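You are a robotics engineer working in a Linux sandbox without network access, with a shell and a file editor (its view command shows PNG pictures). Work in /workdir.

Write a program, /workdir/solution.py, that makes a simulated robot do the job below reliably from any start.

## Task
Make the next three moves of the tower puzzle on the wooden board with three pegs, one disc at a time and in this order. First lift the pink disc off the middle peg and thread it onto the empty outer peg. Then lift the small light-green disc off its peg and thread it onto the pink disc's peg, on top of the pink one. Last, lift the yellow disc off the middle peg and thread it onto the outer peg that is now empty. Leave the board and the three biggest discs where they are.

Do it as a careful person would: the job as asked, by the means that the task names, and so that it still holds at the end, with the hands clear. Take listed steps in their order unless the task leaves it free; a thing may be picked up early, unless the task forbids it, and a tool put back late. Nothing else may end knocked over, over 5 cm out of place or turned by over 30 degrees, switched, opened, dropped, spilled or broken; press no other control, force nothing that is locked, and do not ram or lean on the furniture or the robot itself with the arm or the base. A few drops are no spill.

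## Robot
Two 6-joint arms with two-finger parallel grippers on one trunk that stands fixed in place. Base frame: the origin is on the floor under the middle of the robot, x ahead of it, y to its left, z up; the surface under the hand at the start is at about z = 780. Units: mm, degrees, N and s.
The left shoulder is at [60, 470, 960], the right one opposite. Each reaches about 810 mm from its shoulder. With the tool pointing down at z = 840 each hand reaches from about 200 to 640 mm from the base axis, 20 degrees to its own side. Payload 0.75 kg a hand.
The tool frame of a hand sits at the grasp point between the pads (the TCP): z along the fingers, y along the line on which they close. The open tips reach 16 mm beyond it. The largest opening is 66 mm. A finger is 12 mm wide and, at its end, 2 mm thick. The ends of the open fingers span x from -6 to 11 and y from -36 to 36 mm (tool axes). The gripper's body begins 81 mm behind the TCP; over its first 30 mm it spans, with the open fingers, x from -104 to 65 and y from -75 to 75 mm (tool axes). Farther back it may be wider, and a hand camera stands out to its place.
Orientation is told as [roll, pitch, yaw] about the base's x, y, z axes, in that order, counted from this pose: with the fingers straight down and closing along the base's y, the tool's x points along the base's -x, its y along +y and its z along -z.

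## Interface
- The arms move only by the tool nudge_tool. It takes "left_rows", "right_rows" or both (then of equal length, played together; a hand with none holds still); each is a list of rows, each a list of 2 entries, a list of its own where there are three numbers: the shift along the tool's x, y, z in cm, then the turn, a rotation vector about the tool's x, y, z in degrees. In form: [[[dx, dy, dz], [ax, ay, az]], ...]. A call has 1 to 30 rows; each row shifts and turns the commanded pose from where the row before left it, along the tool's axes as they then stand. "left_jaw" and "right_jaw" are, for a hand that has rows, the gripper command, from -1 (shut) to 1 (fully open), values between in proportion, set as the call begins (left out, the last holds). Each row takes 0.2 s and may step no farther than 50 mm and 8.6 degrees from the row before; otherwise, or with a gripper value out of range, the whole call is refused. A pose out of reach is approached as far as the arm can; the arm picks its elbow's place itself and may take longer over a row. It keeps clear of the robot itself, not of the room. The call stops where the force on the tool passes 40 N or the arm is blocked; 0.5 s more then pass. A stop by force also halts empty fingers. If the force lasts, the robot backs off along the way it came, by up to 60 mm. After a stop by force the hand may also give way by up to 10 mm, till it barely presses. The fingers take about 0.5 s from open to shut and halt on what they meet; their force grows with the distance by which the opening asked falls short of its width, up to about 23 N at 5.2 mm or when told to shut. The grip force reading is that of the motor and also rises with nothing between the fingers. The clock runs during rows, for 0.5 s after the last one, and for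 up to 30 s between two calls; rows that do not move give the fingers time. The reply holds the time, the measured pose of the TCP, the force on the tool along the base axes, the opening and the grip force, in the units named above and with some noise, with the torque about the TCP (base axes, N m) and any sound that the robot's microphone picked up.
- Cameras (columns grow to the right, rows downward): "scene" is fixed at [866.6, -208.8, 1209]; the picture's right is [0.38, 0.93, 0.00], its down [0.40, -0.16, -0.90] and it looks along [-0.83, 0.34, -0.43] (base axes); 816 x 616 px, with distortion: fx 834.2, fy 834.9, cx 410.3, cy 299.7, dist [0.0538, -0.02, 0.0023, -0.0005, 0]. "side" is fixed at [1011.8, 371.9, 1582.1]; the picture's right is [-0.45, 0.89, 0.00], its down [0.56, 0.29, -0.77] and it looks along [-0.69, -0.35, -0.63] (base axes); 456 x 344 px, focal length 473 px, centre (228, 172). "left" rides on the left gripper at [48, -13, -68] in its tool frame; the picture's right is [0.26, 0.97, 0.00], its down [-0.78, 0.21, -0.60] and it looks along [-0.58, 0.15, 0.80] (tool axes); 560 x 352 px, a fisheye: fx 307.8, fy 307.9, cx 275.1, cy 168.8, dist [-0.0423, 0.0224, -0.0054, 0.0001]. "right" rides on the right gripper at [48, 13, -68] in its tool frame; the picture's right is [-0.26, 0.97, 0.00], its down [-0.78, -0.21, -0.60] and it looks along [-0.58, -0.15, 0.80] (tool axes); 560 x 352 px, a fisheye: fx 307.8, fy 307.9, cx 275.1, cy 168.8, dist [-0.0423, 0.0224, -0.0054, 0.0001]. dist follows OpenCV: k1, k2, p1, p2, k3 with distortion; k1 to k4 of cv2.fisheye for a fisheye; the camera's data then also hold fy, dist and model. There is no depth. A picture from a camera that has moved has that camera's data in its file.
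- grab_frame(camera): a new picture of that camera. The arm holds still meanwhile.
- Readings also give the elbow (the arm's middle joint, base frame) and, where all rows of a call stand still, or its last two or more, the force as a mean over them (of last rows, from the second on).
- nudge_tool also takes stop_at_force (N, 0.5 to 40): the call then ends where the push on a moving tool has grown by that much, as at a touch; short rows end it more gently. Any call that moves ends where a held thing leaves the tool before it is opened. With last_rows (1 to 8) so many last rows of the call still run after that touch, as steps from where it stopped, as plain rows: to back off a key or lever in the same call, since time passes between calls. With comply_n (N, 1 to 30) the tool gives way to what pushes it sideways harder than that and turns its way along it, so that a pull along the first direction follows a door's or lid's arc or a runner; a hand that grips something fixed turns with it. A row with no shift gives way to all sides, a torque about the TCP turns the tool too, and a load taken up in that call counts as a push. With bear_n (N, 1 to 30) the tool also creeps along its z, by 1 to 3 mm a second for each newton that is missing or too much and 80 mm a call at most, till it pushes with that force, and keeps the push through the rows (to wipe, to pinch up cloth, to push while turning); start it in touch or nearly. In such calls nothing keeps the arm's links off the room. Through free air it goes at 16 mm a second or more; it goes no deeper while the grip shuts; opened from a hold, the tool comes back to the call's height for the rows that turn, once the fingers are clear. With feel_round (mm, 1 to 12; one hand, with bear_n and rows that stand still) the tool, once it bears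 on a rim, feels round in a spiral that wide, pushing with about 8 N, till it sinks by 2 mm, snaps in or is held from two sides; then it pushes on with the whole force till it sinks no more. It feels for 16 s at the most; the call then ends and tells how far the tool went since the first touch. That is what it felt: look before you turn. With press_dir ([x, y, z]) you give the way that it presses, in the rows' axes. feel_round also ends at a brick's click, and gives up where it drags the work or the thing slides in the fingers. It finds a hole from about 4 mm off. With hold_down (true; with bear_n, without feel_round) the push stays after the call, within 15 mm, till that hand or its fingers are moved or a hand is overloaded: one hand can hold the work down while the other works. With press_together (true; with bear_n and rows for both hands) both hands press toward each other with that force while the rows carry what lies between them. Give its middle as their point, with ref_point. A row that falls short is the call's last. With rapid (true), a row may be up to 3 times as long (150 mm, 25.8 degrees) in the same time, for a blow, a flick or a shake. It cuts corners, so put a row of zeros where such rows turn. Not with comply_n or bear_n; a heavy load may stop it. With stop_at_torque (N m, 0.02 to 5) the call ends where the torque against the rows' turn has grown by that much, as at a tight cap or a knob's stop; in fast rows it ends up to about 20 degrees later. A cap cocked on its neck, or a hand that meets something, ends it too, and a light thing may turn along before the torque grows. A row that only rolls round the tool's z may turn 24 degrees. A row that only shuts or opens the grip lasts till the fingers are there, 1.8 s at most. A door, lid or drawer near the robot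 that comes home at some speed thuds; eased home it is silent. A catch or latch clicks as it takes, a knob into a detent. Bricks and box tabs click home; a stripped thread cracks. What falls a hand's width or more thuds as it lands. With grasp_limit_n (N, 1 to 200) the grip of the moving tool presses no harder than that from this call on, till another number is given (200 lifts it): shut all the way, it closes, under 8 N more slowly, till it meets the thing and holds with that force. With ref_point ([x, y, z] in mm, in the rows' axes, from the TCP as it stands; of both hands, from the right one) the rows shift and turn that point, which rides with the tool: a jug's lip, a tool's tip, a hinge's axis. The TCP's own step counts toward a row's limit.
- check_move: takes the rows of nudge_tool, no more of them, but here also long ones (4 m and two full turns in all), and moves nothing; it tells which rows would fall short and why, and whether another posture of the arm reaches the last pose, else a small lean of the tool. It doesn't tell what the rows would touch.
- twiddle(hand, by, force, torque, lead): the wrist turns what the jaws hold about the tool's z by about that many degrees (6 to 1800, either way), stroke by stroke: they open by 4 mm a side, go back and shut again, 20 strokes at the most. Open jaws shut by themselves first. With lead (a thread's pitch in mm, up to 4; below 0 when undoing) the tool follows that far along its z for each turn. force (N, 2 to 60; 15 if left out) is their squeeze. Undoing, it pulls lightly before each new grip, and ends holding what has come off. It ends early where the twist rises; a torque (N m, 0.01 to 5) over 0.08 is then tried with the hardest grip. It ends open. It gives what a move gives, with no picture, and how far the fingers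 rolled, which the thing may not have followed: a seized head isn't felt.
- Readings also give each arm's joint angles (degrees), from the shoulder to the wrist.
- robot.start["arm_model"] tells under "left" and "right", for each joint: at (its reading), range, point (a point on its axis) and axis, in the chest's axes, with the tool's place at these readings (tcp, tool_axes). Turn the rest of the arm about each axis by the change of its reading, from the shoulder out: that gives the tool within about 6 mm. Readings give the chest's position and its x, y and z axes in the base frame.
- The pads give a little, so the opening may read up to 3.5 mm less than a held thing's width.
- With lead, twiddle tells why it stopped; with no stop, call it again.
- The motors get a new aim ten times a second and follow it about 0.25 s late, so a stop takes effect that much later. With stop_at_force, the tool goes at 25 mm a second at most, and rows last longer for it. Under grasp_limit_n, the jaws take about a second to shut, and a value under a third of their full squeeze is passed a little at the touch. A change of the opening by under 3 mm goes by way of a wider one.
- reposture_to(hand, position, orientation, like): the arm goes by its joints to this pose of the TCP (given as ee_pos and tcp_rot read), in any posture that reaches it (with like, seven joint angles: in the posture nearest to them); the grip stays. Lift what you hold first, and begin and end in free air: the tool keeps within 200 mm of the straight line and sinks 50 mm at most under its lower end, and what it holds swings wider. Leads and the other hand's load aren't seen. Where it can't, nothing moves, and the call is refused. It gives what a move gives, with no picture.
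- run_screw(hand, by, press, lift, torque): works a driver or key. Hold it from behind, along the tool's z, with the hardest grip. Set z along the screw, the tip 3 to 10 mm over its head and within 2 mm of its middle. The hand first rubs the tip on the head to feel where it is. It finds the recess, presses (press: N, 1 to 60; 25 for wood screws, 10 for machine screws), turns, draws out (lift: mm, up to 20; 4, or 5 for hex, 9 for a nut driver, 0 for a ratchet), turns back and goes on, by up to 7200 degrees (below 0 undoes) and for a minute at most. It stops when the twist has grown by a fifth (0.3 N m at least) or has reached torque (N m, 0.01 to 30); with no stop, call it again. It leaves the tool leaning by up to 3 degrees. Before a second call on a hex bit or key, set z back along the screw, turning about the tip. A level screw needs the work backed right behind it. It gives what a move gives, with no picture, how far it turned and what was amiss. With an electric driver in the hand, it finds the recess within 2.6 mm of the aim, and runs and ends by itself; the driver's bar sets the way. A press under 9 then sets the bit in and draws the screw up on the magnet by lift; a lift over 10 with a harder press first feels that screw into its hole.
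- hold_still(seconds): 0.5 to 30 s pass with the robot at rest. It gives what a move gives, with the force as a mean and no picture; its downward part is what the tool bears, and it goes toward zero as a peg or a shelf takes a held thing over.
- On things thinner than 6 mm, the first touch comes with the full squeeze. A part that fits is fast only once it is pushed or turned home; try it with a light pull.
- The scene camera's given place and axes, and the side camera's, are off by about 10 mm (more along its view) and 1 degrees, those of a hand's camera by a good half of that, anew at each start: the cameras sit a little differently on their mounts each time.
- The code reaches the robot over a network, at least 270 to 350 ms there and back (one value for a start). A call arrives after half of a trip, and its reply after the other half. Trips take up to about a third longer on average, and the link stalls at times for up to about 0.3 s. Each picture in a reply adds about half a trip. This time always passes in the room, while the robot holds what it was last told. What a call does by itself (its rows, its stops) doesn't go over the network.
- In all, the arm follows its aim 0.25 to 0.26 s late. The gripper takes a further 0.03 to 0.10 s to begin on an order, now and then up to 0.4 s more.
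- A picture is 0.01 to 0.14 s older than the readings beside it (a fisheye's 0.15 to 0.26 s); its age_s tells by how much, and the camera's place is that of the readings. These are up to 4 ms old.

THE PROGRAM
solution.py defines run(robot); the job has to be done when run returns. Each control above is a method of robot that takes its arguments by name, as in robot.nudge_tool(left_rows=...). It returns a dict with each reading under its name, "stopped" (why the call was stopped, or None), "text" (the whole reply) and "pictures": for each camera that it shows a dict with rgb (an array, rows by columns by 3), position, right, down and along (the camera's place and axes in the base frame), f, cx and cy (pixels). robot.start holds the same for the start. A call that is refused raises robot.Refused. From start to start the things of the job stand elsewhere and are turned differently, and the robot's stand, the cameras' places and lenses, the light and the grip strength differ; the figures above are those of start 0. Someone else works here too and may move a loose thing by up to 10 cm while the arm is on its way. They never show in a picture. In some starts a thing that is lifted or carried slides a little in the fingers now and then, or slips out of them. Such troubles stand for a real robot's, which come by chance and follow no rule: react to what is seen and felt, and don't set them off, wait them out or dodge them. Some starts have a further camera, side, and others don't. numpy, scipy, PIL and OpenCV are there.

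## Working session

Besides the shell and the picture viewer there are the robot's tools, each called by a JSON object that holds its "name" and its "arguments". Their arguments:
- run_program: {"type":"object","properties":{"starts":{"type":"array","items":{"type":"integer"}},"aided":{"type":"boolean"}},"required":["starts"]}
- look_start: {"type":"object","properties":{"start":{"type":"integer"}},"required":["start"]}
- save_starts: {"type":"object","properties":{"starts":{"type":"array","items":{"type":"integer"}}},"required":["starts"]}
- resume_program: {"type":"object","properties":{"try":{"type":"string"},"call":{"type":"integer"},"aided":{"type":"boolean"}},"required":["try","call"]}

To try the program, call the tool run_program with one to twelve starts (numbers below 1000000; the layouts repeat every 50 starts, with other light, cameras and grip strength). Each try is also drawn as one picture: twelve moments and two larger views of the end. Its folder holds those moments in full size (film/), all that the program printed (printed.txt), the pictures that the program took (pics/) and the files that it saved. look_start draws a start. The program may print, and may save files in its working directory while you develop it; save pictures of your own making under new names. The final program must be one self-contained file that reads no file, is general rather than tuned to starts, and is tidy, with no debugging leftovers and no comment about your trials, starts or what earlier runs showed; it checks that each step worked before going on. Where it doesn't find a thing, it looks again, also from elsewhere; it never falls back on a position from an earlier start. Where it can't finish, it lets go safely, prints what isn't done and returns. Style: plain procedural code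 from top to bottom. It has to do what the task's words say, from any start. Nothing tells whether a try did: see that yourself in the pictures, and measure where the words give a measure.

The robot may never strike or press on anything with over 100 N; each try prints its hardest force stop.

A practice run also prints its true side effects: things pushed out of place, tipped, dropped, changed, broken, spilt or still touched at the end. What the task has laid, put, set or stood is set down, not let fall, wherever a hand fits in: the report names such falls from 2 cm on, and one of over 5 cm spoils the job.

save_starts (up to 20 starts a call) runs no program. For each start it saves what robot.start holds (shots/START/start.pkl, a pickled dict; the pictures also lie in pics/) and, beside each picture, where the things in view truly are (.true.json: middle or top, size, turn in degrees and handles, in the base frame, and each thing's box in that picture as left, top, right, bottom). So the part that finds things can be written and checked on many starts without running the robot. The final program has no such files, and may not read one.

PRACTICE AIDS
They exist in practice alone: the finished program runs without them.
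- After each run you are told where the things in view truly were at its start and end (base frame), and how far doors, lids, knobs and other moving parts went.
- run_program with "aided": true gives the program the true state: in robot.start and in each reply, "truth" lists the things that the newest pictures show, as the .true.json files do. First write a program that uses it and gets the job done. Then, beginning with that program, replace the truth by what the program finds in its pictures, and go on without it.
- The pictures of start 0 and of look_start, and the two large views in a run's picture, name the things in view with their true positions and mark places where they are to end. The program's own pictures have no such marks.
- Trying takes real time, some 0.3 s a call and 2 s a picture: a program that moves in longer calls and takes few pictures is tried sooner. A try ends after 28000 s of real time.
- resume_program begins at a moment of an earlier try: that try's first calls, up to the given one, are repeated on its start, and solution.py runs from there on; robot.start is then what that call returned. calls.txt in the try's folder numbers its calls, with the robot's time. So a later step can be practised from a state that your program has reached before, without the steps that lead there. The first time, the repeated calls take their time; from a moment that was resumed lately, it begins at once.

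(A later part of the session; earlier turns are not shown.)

```bash
cd /workdir; cat > summ.py <<'E'
import pickle, json, glob, os, numpy as np
for s in range(50):
    if not os.path.exists(f'shots/{s}/start.pkl'): continue
    d=pickle.load(open(f'shots/{s}/start.pkl','rb'))
    T={}
    for f in glob.glob(f'shots/{s}/pics/*.true.json'):
        for t in json.load(open(f))['things']: T[t['name']]=t
    b=T['wooden peg board']
    oth=[(k,T[k].get('centre')) for k in T if 'disc' not in k and 'peg' not in k]
    print(s, list(d['pictures']), 'board',b['centre'],b['size'],b['yaw'],b['foot_top_z'],'G',T['small green disc']['centre'],T['small green disc']['size'],'P',T['pink disc']['size'], 'L',d['left_ee_pos'],'R',d['right_ee_pos'], 'cam',d['pictures']['scene']['position'], d['chest position'])
    print('     ',oth)
E
python3 summ.py
```

```text
0 ['scene', 'right', 'left', 'side'] board [421.0, 12.0, 852.0] [201.0, 79.0, 145.0] -92.0 [780.0, 925.0] G [418.0, -56.0, 800.0] [35.0, 35.0, 15.0] P [40.0, 40.0, 15.0] L [321.0, 150.9, 1028.2] R [337.0, -108.7, 1034.5] cam [ 866.6 -208.8 1209. ] [0.1, -0.0, 959.9]
      [('terminal cover', [553.0, 317.0, 816.0]), ('mains cord', [673.0, -21.0, 783.0]), ('power unit', [623.0, 364.0, 818.0])]
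1 ['scene', 'right', 'left', 'side'] board [379.0, 25.0, 852.0] [201.0, 79.0, 145.0] -92.0 [780.0, 925.0] G [376.0, -43.0, 800.0] [35.0, 35.0, 15.0] P [40.0, 40.0, 15.0] L [406.5, 234.1, 1008.7] R [329.1, -130.6, 1029.0] cam [ 873.2  -49.2 1225.9] [-0.1, -0.2, 960.1]
      [('terminal cover', [553.0, 267.0, 816.0]), ('red stop button', [580.0, 373.0, 869.0]), ('power unit', [623.0, 314.0, 818.0]), ('black capacitor', [685.0, 358.0, 863.0]), ('mains cord', [673.0, -71.0, 783.0]), ('servo drive', [667.0, 531.0, 819.0])]
2 ['scene', 'right', 'left', 'side'] board [471.0, -115.0, 852.0] [201.0, 79.0, 145.0] -92.0 [780.0, 925.0] G [468.0, -183.0, 800.0] [35.0, 35.0, 15.0] P [40.0, 40.0, 15.0] L [353.5, 15.3, 976.2] R [367.5, -345.5, 1092.1] cam [-177.5 -504.1 1200.6] [0.0, 0.0, 959.9]
      [('terminal cover', [603.0, 217.0, 816.0]), ('red stop button', [630.0, 323.0, 869.0]), ('mains cord', [723.0, -121.0, 783.0]), ('power unit', [673.0, 264.0, 818.0])]
3 ['scene', 'right', 'left', 'side'] board [258.0, 75.0, 852.0] [201.0, 79.0, 145.0] -92.0 [780.0, 925.0] G [255.0, 7.0, 800.0] [35.0, 35.0, 15.0] P [40.0, 40.0, 15.0] L [360.2, 297.9, 1027.3] R [288.9, -25.9, 1040.5] cam [ 755.4 -275.5 1074.8] [-0.1, 0.0, 959.9]
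      [('terminal cover', [553.0, 317.0, 816.0]), ('red stop button', [580.0, 423.0, 869.0]), ('power unit', [623.0, 364.0, 818.0]), ('black capacitor', [685.0, 408.0, 863.0]), ('small grey parts bag', [642.0, 511.0, 786.0]), ('servo plug', [660.0, 532.0, 821.0])]
4 ['scene', 'right', 'left', 'side'] board [421.0, -33.0, 852.0] [201.0, 79.0, 145.0] -92.0 [780.0, 925.0] G [418.0, -101.0, 800.0] [35.0, 35.0, 15.0] P [40.0, 40.0, 15.0] L [340.9, 95.3, 977.1] R [321.1, -149.9, 1022.7] cam [ 838.5  313.8 1103.8] [0.0, -0.1, 959.9]
      [('terminal cover', [553.0, 317.0, 816.0]), ('mains cord', [673.0, -21.0, 783.0]), ('red stop button', [580.0, 423.0, 869.0]), ('power unit', [623.0, 364.0, 818.0])]
5 ['scene', 'right', 'left', 'side'] board [350.0, 75.0, 852.0] [201.0, 79.0, 145.0] -92.0 [780.0, 925.0] G [347.0, 7.0, 800.0] [35.0, 35.0, 15.0] P [40.0, 40.0, 15.0] L [348.0, 232.7, 1069.0] R [343.4, -83.1, 977.2] cam [-248.   494.8 1069.5] [-0.0, -0.1, 960.1]
      [('terminal cover', [553.0, 317.0, 816.0]), ('mains cord', [673.0, -21.0, 783.0]), ('power unit', [623.0, 364.0, 818.0]), ('black capacitor', [685.0, 408.0, 863.0])]
6 ['scene', 'right', 'left', 'side'] board [421.0, -78.0, 852.0] [201.0, 79.0, 145.0] -92.0 [780.0, 925.0] G [418.0, -146.0, 800.0] [35.0, 35.0, 15.0] P [40.0, 40.0, 15.0] L [346.0, 73.1, 1018.3] R [298.6, -190.8, 1094.3] cam [ 148.4 -668.8 1126.1] [0.1, 0.1, 959.9]
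      [('terminal cover', [553.0, 267.0, 816.0]), ('red stop button', [580.0, 373.0, 869.0]), ('power unit', [623.0, 314.0, 818.0]), ('mains cord', [673.0, -71.0, 783.0])]
7 ['scene', 'right', 'left', 'side'] board [421.0, -40.0, 852.0] [201.0, 79.0, 145.0] -92.0 [780.0, 925.0] G [418.0, -108.0, 800.0] [35.0, 35.0, 15.0] P [40.0, 40.0, 15.0] L [330.2, 128.3, 1013.5] R [367.7, -198.6, 1031.0] cam [ 895.6  236.6 1053.2] [0.0, 0.1, 960.0]
      [('terminal cover', [553.0, 167.0, 816.0]), ('red stop button', [580.0, 273.0, 869.0]), ('power unit', [623.0, 214.0, 818.0]), ('mains cord', [673.0, -171.0, 783.0]), ('black capacitor', [685.0, 258.0, 863.0]), ('small grey parts bag', [642.0, 361.0, 786.0])]
8 ['scene', 'right', 'left', 'side'] board [421.0, -96.0, 852.0] [201.0, 79.0, 145.0] -92.0 [780.0, 925.0] G [418.0, -164.0, 800.0] [35.0, 35.0, 15.0] P [40.0, 40.0, 15.0] L [351.8, 38.4, 977.0] R [339.5, -244.3, 1088.6] cam [ 922.6 -308.3 1102. ] [0.1, 0.1, 960.1]
      [('terminal cover', [553.0, 217.0, 816.0]), ('red stop button', [580.0, 323.0, 869.0]), ('power unit', [623.0, 264.0, 818.0]), ('mains cord', [673.0, -121.0, 783.0]), ('black capacitor', [685.0, 308.0, 863.0])]
9 ['scene', 'right', 'left', 'side'] board [421.0, -103.0, 852.0] [201.0, 79.0, 145.0] -92.0 [780.0, 925.0] G [418.0, -171.0, 800.0] [35.0, 35.0, 15.0] P [40.0, 40.0, 15.0] L [353.3, 20.6, 1010.4] R [470.2, -349.8, 1006.8] cam [ 972.6 -270.8 1188.3] [0.1, 0.0, 959.9]
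      [('terminal cover', [553.0, 267.0, 816.0]), ('mains plug', [695.0, -309.0, 678.0]), ('mains cord', [673.0, -71.0, 783.0]), ('red stop button', [580.0, 373.0, 869.0])]
10 ['scene', 'right', 'left', 'side'] board [289.0, 25.0, 852.0] [201.0, 79.0, 145.0] -92.0 [780.0, 925.0] G [286.0, -43.0, 800.0] [35.0, 35.0, 15.0] P [40.0, 40.0, 15.0] L [304.5, 181.3, 1097.4] R [338.8, -101.8, 1021.6] cam [ -81.3  605.8 1168.3] [0.2, 0.0, 959.9]
      [('terminal cover', [553.0, 267.0, 816.0]), ('red stop button', [580.0, 373.0, 869.0]), ('mains cord', [673.0, -71.0, 783.0])]
11 ['scene', 'right', 'left', 'side'] board [421.0, 75.0, 852.0] [201.0, 79.0, 145.0] -92.0 [780.0, 925.0] G [418.0, 7.0, 800.0] [35.0, 35.0, 15.0] P [40.0, 40.0, 15.0] L [311.4, 169.5, 1094.4] R [349.3, -58.1, 1030.5] cam [1207.5 -366.9 1115. ] [0.0, -0.0, 960.0]
      [('terminal cover', [553.0, 267.0, 816.0]), ('red stop button', [580.0, 373.0, 869.0]), ('mains cord', [673.0, -71.0, 783.0])]
12 ['scene', 'right', 'left', 'side'] board [421.0, -60.0, 852.0] [201.0, 79.0, 145.0] -92.0 [780.0, 925.0] G [418.0, -128.0, 800.0] [35.0, 35.0, 15.0] P [40.0, 40.0, 15.0] L [349.7, 55.4, 1032.8] R [306.8, -177.6, 1079.3] cam [-204.8 -410.2 1126. ] [0.0, 0.1, 960.0]
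      [('terminal cover', [553.0, 317.0, 816.0]), ('mains cord', [673.0, -21.0, 783.0])]
13 ['scene', 'right', 'left', 'side'] board [471.0, -22.0, 852.0] [201.0, 79.0, 145.0] -92.0 [780.0, 925.0] G [468.0, -90.0, 800.0] [35.0, 35.0, 15.0] P [40.0, 40.0, 15.0] L [329.0, 131.1, 1004.8] R [324.9, -140.9, 1050.1] cam [1236.9  452.9 1148.4] [0.2, 0.2, 960.0]
      [('terminal cover', [603.0, 267.0, 816.0]), ('red stop button', [630.0, 373.0, 869.0]), ('power unit', [673.0, 314.0, 818.0])]
14 ['scene', 'right', 'left', 'side'] board [309.0, 75.0, 852.0] [201.0, 79.0, 145.0] -92.0 [780.0, 925.0] G [306.0, 7.0, 800.0] [35.0, 35.0, 15.0] P [40.0, 40.0, 15.0] L [299.0, 190.6, 1094.0] R [337.2, -107.3, 977.6] cam [ 768.8  362.2 1049.7] [-0.1, -0.1, 960.0]
      [('terminal cover', [553.0, 317.0, 816.0]), ('mains cord', [673.0, -21.0, 783.0]), ('red stop button', [581.0, 423.0, 869.0])]
15 ['scene', 'right', 'left', 'side'] board [421.0, 4.0, 852.0] [201.0, 79.0, 145.0] -92.0 [780.0, 925.0] G [418.0, -64.0, 800.0] [35.0, 35.0, 15.0] P [40.0, 40.0, 15.0] L [334.6, 115.2, 978.3] R [371.5, -192.4, 1033.5] cam [ 917.9  -98.6 1221.9] [-0.0, -0.1, 960.1]
      [('terminal cover', [553.0, 317.0, 816.0]), ('mains cord', [673.0, -21.0, 783.0]), ('red stop button', [581.0, 423.0, 869.0]), ('power unit', [623.0, 364.0, 818.0])]
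16 ['scene', 'right', 'left', 'side'] board [373.0, -25.0, 852.0] [201.0, 79.0, 145.0] -92.0 [780.0, 925.0] G [370.0, -93.0, 800.0] [35.0, 35.0, 15.0] P [40.0, 40.0, 15.0] L [332.6, 122.4, 1008.4] R [310.8, -170.2, 1058.2] cam [ -83.3  489.2 1142.4] [-0.1, 0.0, 960.3]
      [('terminal cover', [553.0, 217.0, 816.0]), ('red stop button', [580.0, 323.0, 869.0]), ('power unit', [623.0, 264.0, 818.0]), ('black capacitor', [685.0, 308.0, 863.0])]
17 ['scene', 'right', 'left', 'side'] board [421.0, 35.0, 852.0] [201.0, 79.0, 145.0] -92.0 [780.0, 925.0] G [418.0, -33.0, 800.0] [35.0, 35.0, 15.0] P [40.0, 40.0, 15.0] L [355.7, 220.6, 1014.0] R [322.6, -147.1, 1047.0] cam [ 850.5  354.9 1128.7] [0.2, 0.0, 960.0]
      [('terminal cover', [553.0, 367.0, 816.0]), ('power unit', [623.0, 414.0, 818.0]), ('black capacitor', [685.0, 458.0, 863.0]), ('mains cord', [673.0, 29.0, 783.0])]
18 ['scene', 'right', 'left', 'side'] board [421.0, 39.0, 852.0] [201.0, 79.0, 145.0] -92.0 [780.0, 925.0] G [418.0, -29.0, 800.0] [35.0, 35.0, 15.0] P [40.0, 40.0, 15.0] L [299.9, 187.9, 1086.2] R [337.7, -107.2, 1037.1] cam [ 826.3  341.5 1210.7] [0.1, -0.0, 960.0]
      [('terminal cover', [553.0, 317.0, 816.0]), ('red stop button', [580.0, 423.0, 869.0]), ('mains cord', [673.0, -21.0, 783.0])]
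19 ['scene', 'right', 'left', 'side'] board [340.0, 75.0, 852.0] [201.0, 79.0, 145.0] -92.0 [780.0, 925.0] G [337.0, 7.0, 800.0] [35.0, 35.0, 15.0] P [40.0, 40.0, 15.0] L [305.0, 181.1, 1101.9] R [283.4, -60.8, 1045.2] cam [ 836.3  283.2 1049.5] [-0.1, -0.1, 959.9]
      [('terminal cover', [553.0, 317.0, 816.0]), ('red stop button', [581.0, 423.0, 869.0])]
20 ['scene', 'right', 'left', 'side'] board [291.0, 25.0, 852.0] [201.0, 79.0, 145.0] -92.0 [780.0, 925.0] G [288.0, -43.0, 800.0] [35.0, 35.0, 15.0] P [40.0, 40.0, 15.0] L [307.6, 175.8, 1096.2] R [317.4, -157.8, 1051.2] cam [-298.5  458.1 1164.2] [0.1, -0.1, 959.8]
      [('terminal cover', [553.0, 267.0, 816.0]), ('red stop button', [580.0, 373.0, 869.0])]
21 ['scene', 'right', 'left', 'side'] board [421.0, -131.0, 852.0] [201.0, 79.0, 145.0] -92.0 [780.0, 925.0] G [418.0, -199.0, 800.0] [35.0, 35.0, 15.0] P [40.0, 40.0, 15.0] L [354.0, -0.4, 975.3] R [379.0, -408.7, 1060.2] cam [1007.5 -264.7 1111. ] [-0.1, -0.0, 960.1]
      [('terminal cover', [553.0, 217.0, 816.0]), ('mains cord', [673.0, -121.0, 783.0]), ('red stop button', [580.0, 323.0, 869.0]), ('power unit', [623.0, 264.0, 818.0])]
22 ['scene', 'right', 'left', 'side'] board [355.0, 75.0, 852.0] [201.0, 79.0, 145.0] -92.0 [780.0, 925.0] G [352.0, 7.0, 800.0] [35.0, 35.0, 15.0] P [40.0, 40.0, 15.0] L [371.4, 192.4, 1014.5] R [285.6, -50.0, 1048.3] cam [-242.   476.  1086.5] [-0.2, -0.1, 959.9]
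      [('terminal cover', [553.0, 317.0, 816.0]), ('power unit', [623.0, 364.0, 818.0]), ('black capacitor', [685.0, 408.0, 863.0]), ('mains cord', [673.0, -21.0, 783.0])]
23 ['scene', 'right', 'left', 'side'] board [421.0, 35.0, 852.0] [201.0, 79.0, 145.0] -92.0 [780.0, 925.0] G [418.0, -33.0, 800.0] [35.0, 35.0, 15.0] P [40.0, 40.0, 15.0] L [320.2, 152.1, 1061.9] R [334.4, -116.1, 1047.0] cam [ 883.9  263.7 1151. ] [0.1, -0.0, 959.9]
      [('terminal cover', [553.0, 217.0, 816.0]), ('red stop button', [580.0, 323.0, 869.0]), ('power unit', [623.0, 264.0, 818.0]), ('mains cord', [673.0, -121.0, 783.0]), ('black capacitor', [685.0, 308.0, 863.0])]
24 ['scene', 'right', 'left', 'side'] board [353.0, 25.0, 852.0] [201.0, 79.0, 145.0] -92.0 [780.0, 925.0] G [350.0, -43.0, 800.0] [35.0, 35.0, 15.0] P [40.0, 40.0, 15.0] L [388.8, 153.7, 977.6] R [316.7, -159.8, 1080.4] cam [ 676.5 -468.7 1113.1] [0.1, -0.2, 959.9]
      [('terminal cover', [603.0, 267.0, 816.0]), ('red stop button', [630.0, 373.0, 869.0]), ('power unit', [673.0, 314.0, 818.0]), ('black capacitor', [735.0, 358.0, 863.0]), ('mains cord', [723.0, -71.0, 783.0])]
25 ['scene', 'right', 'left', 'side'] board [421.0, -25.0, 852.0] [201.0, 79.0, 145.0] -92.0 [780.0, 925.0] G [418.0, -93.0, 800.0] [35.0, 35.0, 15.0] P [40.0, 40.0, 15.0] L [280.0, 75.9, 1066.3] R [265.0, -117.0, 1069.9] cam [ 112.6  556.1 1168.6] [-0.1, -0.1, 960.1]
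      [('terminal cover', [553.0, 317.0, 816.0])]
26 ['scene', 'right', 'left', 'side'] board [421.0, 13.0, 852.0] [201.0, 79.0, 145.0] -92.0 [780.0, 925.0] G [418.0, -55.0, 800.0] [35.0, 35.0, 15.0] P [40.0, 40.0, 15.0] L [332.9, 121.2, 1012.8] R [376.4, -181.4, 1007.3] cam [ 839.6  342.9 1106.9] [-0.1, 0.1, 960.2]
      [('terminal cover', [553.0, 217.0, 816.0]), ('red stop button', [580.0, 323.0, 869.0]), ('mains cord', [673.0, -121.0, 783.0]), ('power unit', [623.0, 264.0, 818.0]), ('black capacitor', [685.0, 308.0, 863.0])]
27 ['scene', 'right', 'left', 'side'] board [421.0, -153.0, 852.0] [201.0, 79.0, 145.0] -92.0 [780.0, 925.0] G [418.0, -221.0, 800.0] [35.0, 35.0, 15.0] P [40.0, 40.0, 15.0] L [353.7, -2.4, 975.5] R [355.2, -316.9, 1046.7] cam [ 962.5   -4.3 1074.3] [-0.0, -0.1, 960.2]
      [('terminal cover', [553.0, 217.0, 816.0]), ('mains cord', [673.0, -121.0, 783.0]), ('red stop button', [580.0, 323.0, 869.0]), ('power unit', [623.0, 264.0, 818.0])]
28 ['scene', 'right', 'left', 'side'] board [421.0, 10.0, 852.0] [201.0, 79.0, 145.0] -92.0 [780.0, 925.0] G [418.0, -58.0, 800.0] [35.0, 35.0, 15.0] P [40.0, 40.0, 15.0] L [387.2, 157.3, 978.0] R [333.5, -118.9, 1048.9] cam [ 887.2  179.8 1219.2] [-0.1, -0.0, 960.0]
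      [('terminal cover', [553.0, 317.0, 816.0]), ('red stop button', [581.0, 423.0, 869.0]), ('power unit', [623.0, 364.0, 818.0]), ('mains cord', [673.0, -21.0, 783.0]), ('black capacitor', [685.0, 408.0, 863.0])]
29 ['scene', 'right', 'left', 'side'] board [388.0, 25.0, 852.0] [201.0, 79.0, 145.0] -92.0 [780.0, 925.0] G [385.0, -43.0, 800.0] [35.0, 35.0, 15.0] P [40.0, 40.0, 15.0] L [333.0, 120.3, 999.5] R [337.3, -106.6, 977.4] cam [ 905.4  161.2 1049. ] [0.0, 0.1, 960.0]
      [('terminal cover', [553.0, 267.0, 816.0]), ('red stop button', [580.0, 373.0, 869.0]), ('mains cord', [673.0, -71.0, 783.0]), ('power unit', [623.0, 314.0, 818.0]), ('black capacitor', [685.0, 358.0, 863.0])]
30 ['scene', 'right', 'left', 'side'] board [471.0, -186.0, 852.0] [201.0, 79.0, 145.0] -92.0 [780.0, 925.0] G [468.0, -254.0, 800.0] [35.0, 35.0, 15.0] P [40.0, 40.0, 15.0] L [353.0, 23.1, 975.9] R [351.4, -409.5, 1074.4] cam [ 784.3 -700.1 1156.7] [0.0, 0.1, 960.0]
      [('terminal cover', [603.0, 217.0, 816.0]), ('red stop button', [630.0, 323.0, 869.0]), ('mains cord', [723.0, -121.0, 783.0]), ('power unit', [673.0, 264.0, 818.0])]
31 ['scene', 'right', 'left', 'side'] board [381.0, 75.0, 852.0] [201.0, 79.0, 145.0] -92.0 [780.0, 925.0] G [378.0, 7.0, 800.0] [35.0, 35.0, 15.0] P [40.0, 40.0, 15.0] L [313.2, 164.6, 1064.1] R [347.9, -64.8, 1026.8] cam [ 883.6  122.3 1182.3] [-0.1, -0.0, 960.2]
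      [('terminal cover', [553.0, 317.0, 816.0]), ('mains cord', [673.0, -21.0, 783.0]), ('red stop button', [580.0, 423.0, 869.0])]
32 ['scene', 'right', 'left', 'side'] board [373.0, 25.0, 852.0] [201.0, 79.0, 145.0] -92.0 [780.0, 925.0] G [370.0, -43.0, 800.0] [35.0, 35.0, 15.0] P [40.0, 40.0, 15.0] L [307.2, 176.7, 1077.9] R [326.4, -137.8, 1052.6] cam [ 819.7 -260.  1142.2] [-0.0, -0.1, 960.0]
      [('terminal cover', [553.0, 267.0, 816.0]), ('red stop button', [580.0, 373.0, 869.0]), ('mains cord', [673.0, -71.0, 783.0]), ('power unit', [623.0, 314.0, 818.0])]
33 ['scene', 'right', 'left', 'side'] board [471.0, -114.0, 852.0] [201.0, 79.0, 145.0] -92.0 [780.0, 925.0] G [468.0, -182.0, 800.0] [35.0, 35.0, 15.0] P [40.0, 40.0, 15.0] L [353.2, 22.8, 975.6] R [335.5, -293.1, 1039.9] cam [ 932.5  179.1 1121.5] [0.0, 0.1, 960.1]
      [('terminal cover', [603.0, 217.0, 816.0]), ('mains cord', [723.0, -121.0, 783.0]), ('power unit', [673.0, 264.0, 818.0])]
34 ['scene', 'right', 'left', 'side'] board [421.0, -178.0, 852.0] [201.0, 79.0, 145.0] -92.0 [780.0, 925.0] G [418.0, -246.0, 800.0] [35.0, 35.0, 15.0] P [40.0, 40.0, 15.0] L [288.7, -25.3, 976.0] R [305.0, -397.4, 1027.1] cam [ 971.2 -112.9 1186.9] [0.2, -0.3, 959.9]
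      [('terminal cover', [553.0, 217.0, 816.0]), ('mains cord', [673.0, -121.0, 783.0])]
35 ['scene', 'right', 'left', 'side'] board [421.0, 32.0, 852.0] [201.0, 79.0, 145.0] -92.0 [780.0, 925.0] G [418.0, -36.0, 800.0] [35.0, 35.0, 15.0] P [40.0, 40.0, 15.0] L [318.8, 155.5, 1043.2] R [340.6, -95.8, 1033.0] cam [ 877.2 -214.6 1167.8] [-0.1, -0.1, 960.0]
      [('terminal cover', [553.0, 217.0, 816.0]), ('red stop button', [580.0, 323.0, 869.0]), ('power unit', [623.0, 264.0, 818.0]), ('mains cord', [673.0, -121.0, 783.0]), ('black capacitor', [685.0, 308.0, 863.0])]
36 ['scene', 'right', 'left', 'side'] board [421.0, -179.0, 852.0] [201.0, 79.0, 145.0] -92.0 [780.0, 925.0] G [418.0, -247.0, 800.0] [35.0, 35.0, 15.0] P [40.0, 40.0, 15.0] L [287.6, -32.4, 974.9] R [359.7, -378.7, 1098.2] cam [ 943.4   24.3 1152.7] [0.1, -0.2, 960.1]
      [('terminal cover', [553.0, 217.0, 816.0]), ('mains cord', [673.0, -121.0, 783.0])]
37 ['scene', 'right', 'left', 'side'] board [381.0, 25.0, 852.0] [201.0, 79.0, 145.0] -92.0 [780.0, 925.0] G [378.0, -43.0, 800.0] [35.0, 35.0, 15.0] P [40.0, 40.0, 15.0] L [373.1, 190.1, 1005.9] R [338.9, -103.1, 978.3] cam [ -75.7 -450.8 1214.7] [0.0, 0.0, 960.2]
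      [('terminal cover', [603.0, 267.0, 816.0]), ('red stop button', [630.0, 373.0, 869.0]), ('power unit', [673.0, 314.0, 818.0]), ('black capacitor', [735.0, 358.0, 863.0]), ('mains cord', [723.0, -71.0, 783.0])]
38 ['scene', 'right', 'left', 'side'] board [338.0, 25.0, 852.0] [201.0, 79.0, 145.0] -92.0 [780.0, 925.0] G [335.0, -43.0, 800.0] [35.0, 35.0, 15.0] P [40.0, 40.0, 15.0] L [324.9, 140.0, 1027.6] R [380.0, -175.1, 977.8] cam [1194.1 -178.7 1231.6] [-0.0, 0.1, 959.9]
      [('terminal cover', [553.0, 267.0, 816.0]), ('mains cord', [673.0, -71.0, 783.0]), ('red stop button', [580.0, 373.0, 869.0]), ('power unit', [623.0, 314.0, 818.0]), ('black capacitor', [685.0, 358.0, 863.0])]
39 ['scene', 'right', 'left', 'side'] board [471.0, -130.0, 852.0] [201.0, 79.0, 145.0] -92.0 [780.0, 925.0] G [468.0, -198.0, 800.0] [35.0, 35.0, 15.0] P [40.0, 40.0, 15.0] L [353.7, 17.4, 1005.8] R [328.7, -259.2, 1090.3] cam [ 725.4 -626.7 1143.1] [-0.1, 0.1, 960.1]
      [('terminal cover', [603.0, 267.0, 816.0]), ('mains cord', [723.0, -71.0, 783.0])]
40 ['scene', 'right', 'left', 'side'] board [421.0, -17.0, 852.0] [201.0, 79.0, 145.0] -92.0 [780.0, 925.0] G [418.0, -85.0, 800.0] [35.0, 35.0, 15.0] P [40.0, 40.0, 15.0] L [331.2, 125.8, 1032.1] R [361.1, -211.7, 1053.5] cam [1232.6 -329.5 1240.5] [-0.2, -0.0, 959.9]
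      [('terminal cover', [553.0, 317.0, 816.0]), ('power unit', [623.0, 364.0, 818.0]), ('mains cord', [673.0, -21.0, 783.0])]
41 ['scene', 'right', 'left', 'side'] board [471.0, 55.0, 852.0] [201.0, 79.0, 145.0] -92.0 [780.0, 925.0] G [468.0, -13.0, 800.0] [35.0, 35.0, 15.0] P [40.0, 40.0, 15.0] L [352.9, 225.1, 1080.5] R [332.6, -120.7, 1019.3] cam [ -51.6 -426.4 1106.7] [-0.1, -0.0, 960.1]
      [('terminal cover', [603.0, 267.0, 816.0]), ('red stop button', [630.0, 373.0, 869.0]), ('power unit', [673.0, 314.0, 818.0])]
42 ['scene', 'right', 'left', 'side'] board [421.0, 74.0, 852.0] [201.0, 79.0, 145.0] -92.0 [780.0, 925.0] G [418.0, 6.0, 800.0] [35.0, 35.0, 15.0] P [40.0, 40.0, 15.0] L [366.8, 200.9, 1047.5] R [337.8, -105.6, 1029.7] cam [ 946.6  -75.6 1064.1] [0.1, 0.1, 959.9]
      [('terminal cover', [553.0, 267.0, 816.0]), ('red stop button', [580.0, 373.0, 869.0]), ('power unit', [623.0, 314.0, 818.0]), ('black capacitor', [685.0, 358.0, 863.0]), ('mains cord', [673.0, -71.0, 783.0])]
43 ['scene', 'right', 'left', 'side'] board [394.0, 75.0, 852.0] [201.0, 79.0, 145.0] -92.0 [780.0, 925.0] G [391.0, 7.0, 800.0] [35.0, 35.0, 15.0] P [40.0, 40.0, 15.0] L [308.6, 175.0, 1065.8] R [280.7, -73.3, 1067.0] cam [ 876.3 -141.4 1168. ] [-0.1, 0.0, 960.0]
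      [('terminal cover', [603.0, 317.0, 816.0])]
44 ['scene', 'right', 'left', 'side'] board [421.0, -58.0, 852.0] [201.0, 79.0, 145.0] -92.0 [780.0, 925.0] G [418.0, -126.0, 800.0] [35.0, 35.0, 15.0] P [40.0, 40.0, 15.0] L [344.7, 81.1, 1020.0] R [338.9, -244.5, 1099.1] cam [ 961.3  -55.4 1065.8] [-0.0, -0.0, 960.0]
      [('terminal cover', [553.0, 267.0, 816.0]), ('red stop button', [580.0, 373.0, 869.0]), ('power unit', [623.0, 314.0, 818.0]), ('mains cord', [673.0, -71.0, 783.0])]
45 ['scene', 'right', 'left', 'side'] board [369.0, 25.0, 852.0] [201.0, 79.0, 145.0] -92.0 [780.0, 925.0] G [366.0, -43.0, 800.0] [35.0, 35.0, 15.0] P [40.0, 40.0, 15.0] L [394.0, 138.3, 977.2] R [339.7, -98.1, 1009.9] cam [-116.8 -497.3 1076.7] [-0.2, -0.1, 959.9]
      [('terminal cover', [553.0, 267.0, 816.0]), ('red stop button', [580.0, 373.0, 869.0]), ('power unit', [623.0, 314.0, 818.0]), ('black capacitor', [685.0, 358.0, 863.0]), ('mains cord', [673.0, -71.0, 783.0])]
46 ['scene', 'right', 'left', 'side'] board [421.0, -81.0, 852.0] [201.0, 79.0, 145.0] -92.0 [780.0, 925.0] G [418.0, -149.0, 800.0] [35.0, 35.0, 15.0] P [40.0, 40.0, 15.0] L [287.3, 41.2, 1048.1] R [302.9, -184.3, 1091.1] cam [ 906.1  189.5 1051.3] [-0.1, 0.1, 960.1]
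      [('terminal cover', [553.0, 217.0, 816.0]), ('red stop button', [580.0, 323.0, 869.0])]
47 ['scene', 'right', 'left', 'side'] board [381.0, 25.0, 852.0] [201.0, 79.0, 145.0] -92.0 [780.0, 925.0] G [378.0, -43.0, 800.0] [35.0, 35.0, 15.0] P [40.0, 40.0, 15.0] L [334.0, 118.1, 1007.1] R [317.1, -157.5, 1040.4] cam [ 869.5   94.4 1221.9] [-0.0, 0.0, 960.2]
      [('terminal cover', [553.0, 267.0, 816.0]), ('power unit', [623.0, 314.0, 818.0]), ('black capacitor', [685.0, 358.0, 863.0]), ('mains cord', [673.0, -71.0, 783.0])]
48 ['scene', 'right', 'left', 'side'] board [421.0, -24.0, 852.0] [201.0, 79.0, 145.0] -92.0 [780.0, 925.0] G [418.0, -92.0, 800.0] [35.0, 35.0, 15.0] P [40.0, 40.0, 15.0] L [336.9, 108.5, 1009.2] R [362.5, -209.1, 1042.8] cam [1195.9  300.4 1285.3] [-0.1, 0.1, 960.0]
      [('terminal cover', [553.0, 267.0, 816.0]), ('red stop button', [580.0, 373.0, 869.0]), ('power unit', [623.0, 314.0, 818.0]), ('mains cord', [673.0, -71.0, 783.0])]
49 ['scene', 'right', 'left', 'side'] board [421.0, -24.0, 852.0] [201.0, 79.0, 145.0] -92.0 [780.0, 925.0] G [418.0, -92.0, 800.0] [35.0, 35.0, 15.0] P [40.0, 40.0, 15.0] L [283.3, 64.3, 1069.2] R [264.0, -120.1, 1074.1] cam [ 837.8  311.7 1122.4] [0.0, -0.1, 960.2]
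      [('terminal cover', [553.0, 267.0, 816.0])]
```

```bash
cd /workdir; mkdir -p dbg; cat > sheet.py <<'E'
import pickle, sys, numpy as np, cv2
cam=sys.argv[1]; ss=[int(a) for a in sys.argv[4:]]; w=int(sys.argv[2]); n=int(sys.argv[3])
ims=[]
for s in ss:
    d=pickle.load(open(f'shots/{s}/start.pkl','rb'))
    im=d['pictures'][cam]['rgb'][:,:,::-1].copy()
    im=cv2.resize(im,(w,int(im.shape[0]*w/im.shape[1])),interpolation=cv2.INTER_AREA)
    cv2.putText(im,str(s),(5,20),0,0.7,(0,255,255),2)
    ims.append(im)
while len(ims)%n: ims.append(ims[0]*0)
cv2.imwrite(f'dbg/sheet_{cam}.png',np.vstack([np.hstack(ims[i:i+n]) for i in range(0,len(ims),n)]))
E
python3 sheet.py scene 400 4 $(seq 0 15); python3 sheet.py right 400 4 $(seq 0 15); python3 - <<'E'
import pickle,cv2
d=pickle.load(open('/workdir/shots/0/start.pkl','rb'))
im=d['pictures']['scene']['rgb'][340:616,310:640,::-1]
cv2.imwrite('/workdir/dbg/z.png',cv2.resize(im,None,fx=3.5,fy=3.5,interpolation=cv2.INTER_CUBIC))
E
```

```text
(no output)
```

View /workdir/dbg/sheet_scene.png

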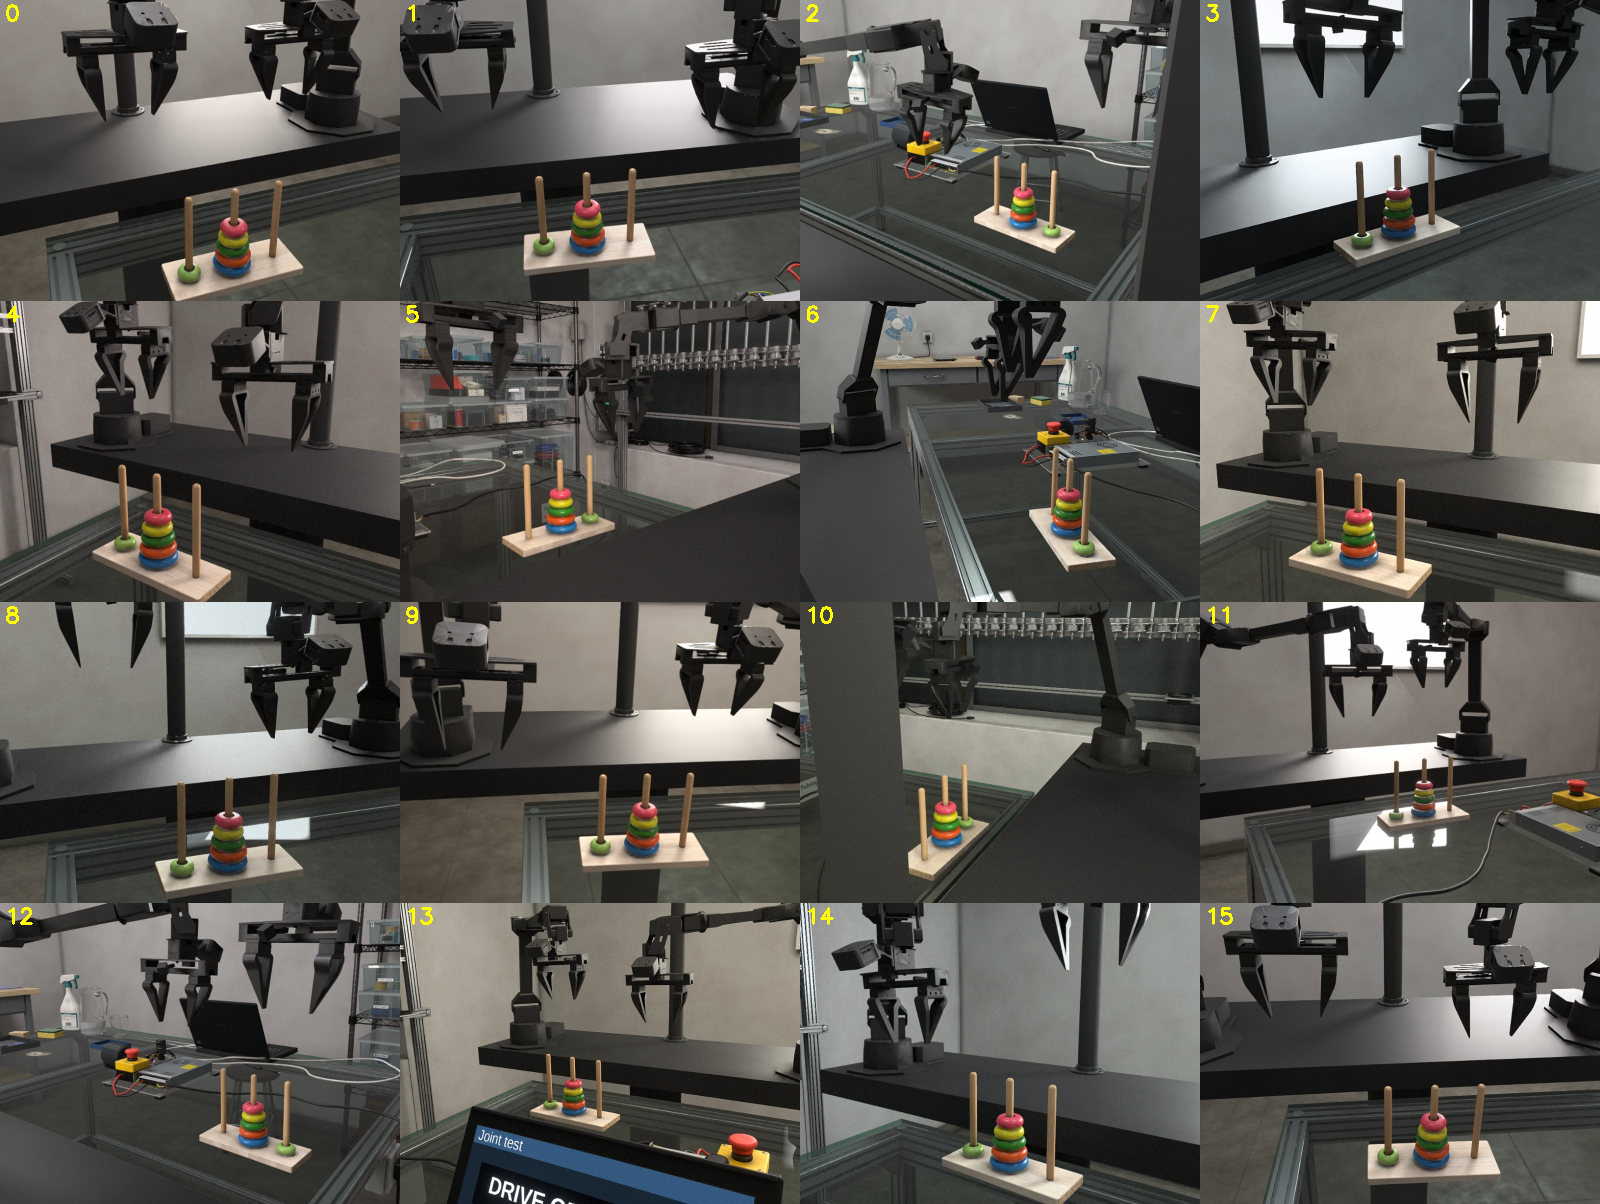

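View /workdir/dbg/sheet_right.png

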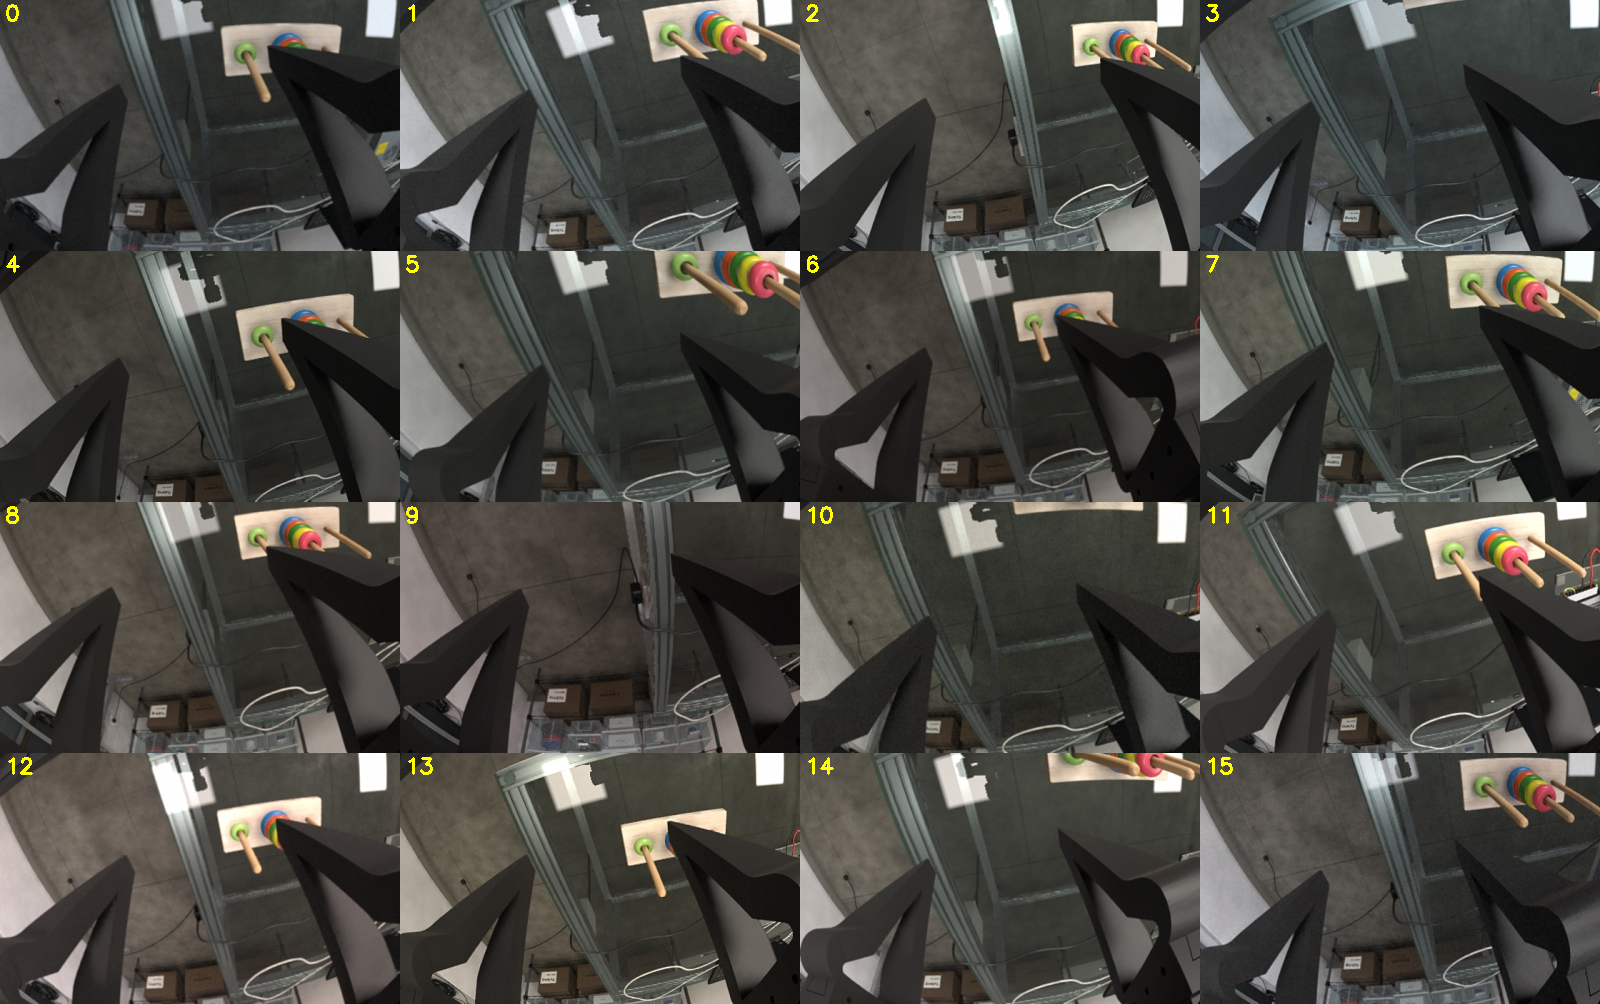

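View /workdir/dbg/z.png

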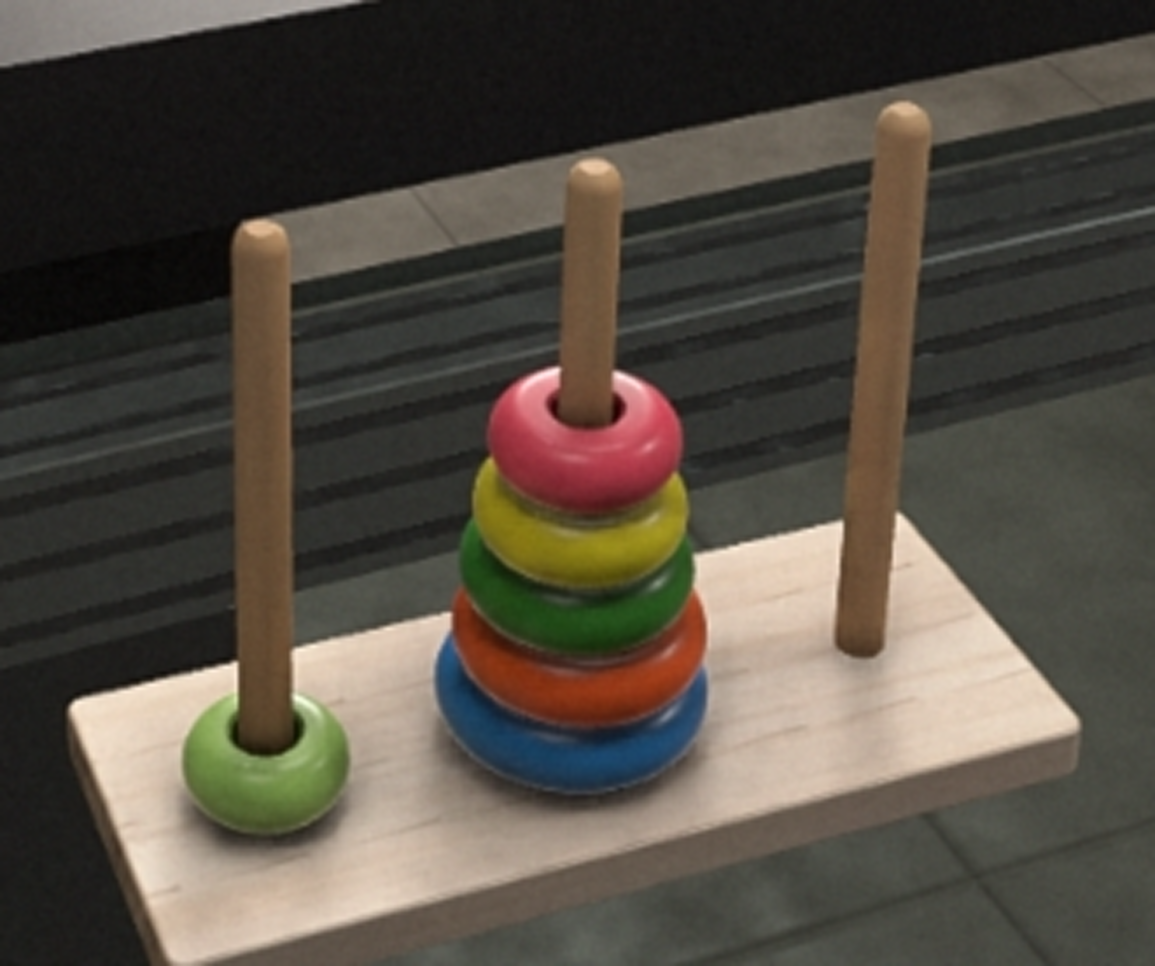

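```bash
cd /workdir; cat > lib.py <<'E'
import pickle, json, glob, numpy as np, cv2
def load(s):
    d=pickle.load(open(f'/workdir/shots/{s}/start.pkl','rb'))
    T={}
    for f in glob.glob(f'/workdir/shots/{s}/pics/*.true.json'):
        for t in json.load(open(f))['things']: T[t['name']]=t
    return d,T
def camR(p):
    R=np.array([p['right'],p['down'],p['along']],float).T
    u,_,v=np.linalg.svd(R); return u@v
def projc(p,X):
    X=np.asarray(X,float); fy=p.get('fy',p['f']); k=p.get('dist',[0]*5)
    if p.get('model')=='fisheye':
        r=np.hypot(X[...,0],X[...,1])+1e-9; t=np.arctan2(r,X[...,2]); t2=t*t
        s=t*(1+t2*(k[0]+t2*(k[1]+t2*(k[2]+t2*k[3]))))/r
        x,y=X[...,0]*s,X[...,1]*s
    else:
        a,b=X[...,0]/X[...,2],X[...,1]/X[...,2]; r2=a*a+b*b
        g=1+r2*(k[0]+r2*(k[1]+r2*k[4]))
        x=a*g+2*k[2]*a*b+k[3]*(r2+2*a*a); y=b*g+k[2]*(r2+2*b*b)+2*k[3]*a*b
    return np.stack([p['f']*x+p['cx'],fy*y+p['cy']],-1)
def proj(p,X): return projc(p,(np.asarray(X,float)-p['position'])@camR(p))
def rayc(p,uv):
    uv=np.asarray(uv,float); fy=p.get('fy',p['f']); k=p.get('dist',[0]*5)
    x=(uv[...,0]-p['cx'])/p['f']; y=(uv[...,1]-p['cy'])/fy
    if p.get('model')=='fisheye':
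        r=np.hypot(x,y)+1e-9; t=r.copy()
        for _ in range(8):
            t2=t*t; t=r/(1+t2*(k[0]+t2*(k[1]+t2*(k[2]+t2*k[3]))))
        return np.stack([np.sin(t)*x/r,np.sin(t)*y/r,np.cos(t)],-1)
    a,b=x.copy(),y.copy()
    for _ in range(8):
        r2=a*a+b*b; g=1+r2*(k[0]+r2*(k[1]+r2*k[4]))
        a,b=(x-2*k[2]*a*b-k[3]*(r2+2*a*a))/g,(y-k[2]*(r2+2*b*b)-2*k[3]*a*b)/g
    v=np.stack([a,b,np.ones_like(a)],-1); return v/np.linalg.norm(v,axis=-1,keepdims=True)
def ray(p,uv): return rayc(p,uv)@camR(p).T
E
python3 - <<'E'
import sys; sys.path.insert(0,'/workdir')
from lib import *
ims=[]
for s in [3,6,10,14]:
    d,T=load(s); p=d['pictures']['scene']; im=p['rgb'][:,:,::-1].copy()
    im=np.clip(255*(im/255.)**0.6,0,255).astype(np.uint8)
    for x,z,c in [(150,833,(0,255,255)),(200,833,(0,0,255)),(200,783,(255,0,0))]:
        P=np.array([[x,y,z] for y in np.linspace(-450,600,60)])
        ok=((P-p['position'])@camR(p))[:,2]>200
        uv=proj(p,P[ok])
        for q in uv:
            if abs(q).max()<2000: cv2.circle(im,tuple(int(v) for v in q),2,c,-1)
    ims.append(im)
cv2.imwrite('/workdir/dbg/z.png',np.vstack([np.hstack(ims[:2]),np.hstack(ims[2:])]))
E
```

```text
(no output)
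```

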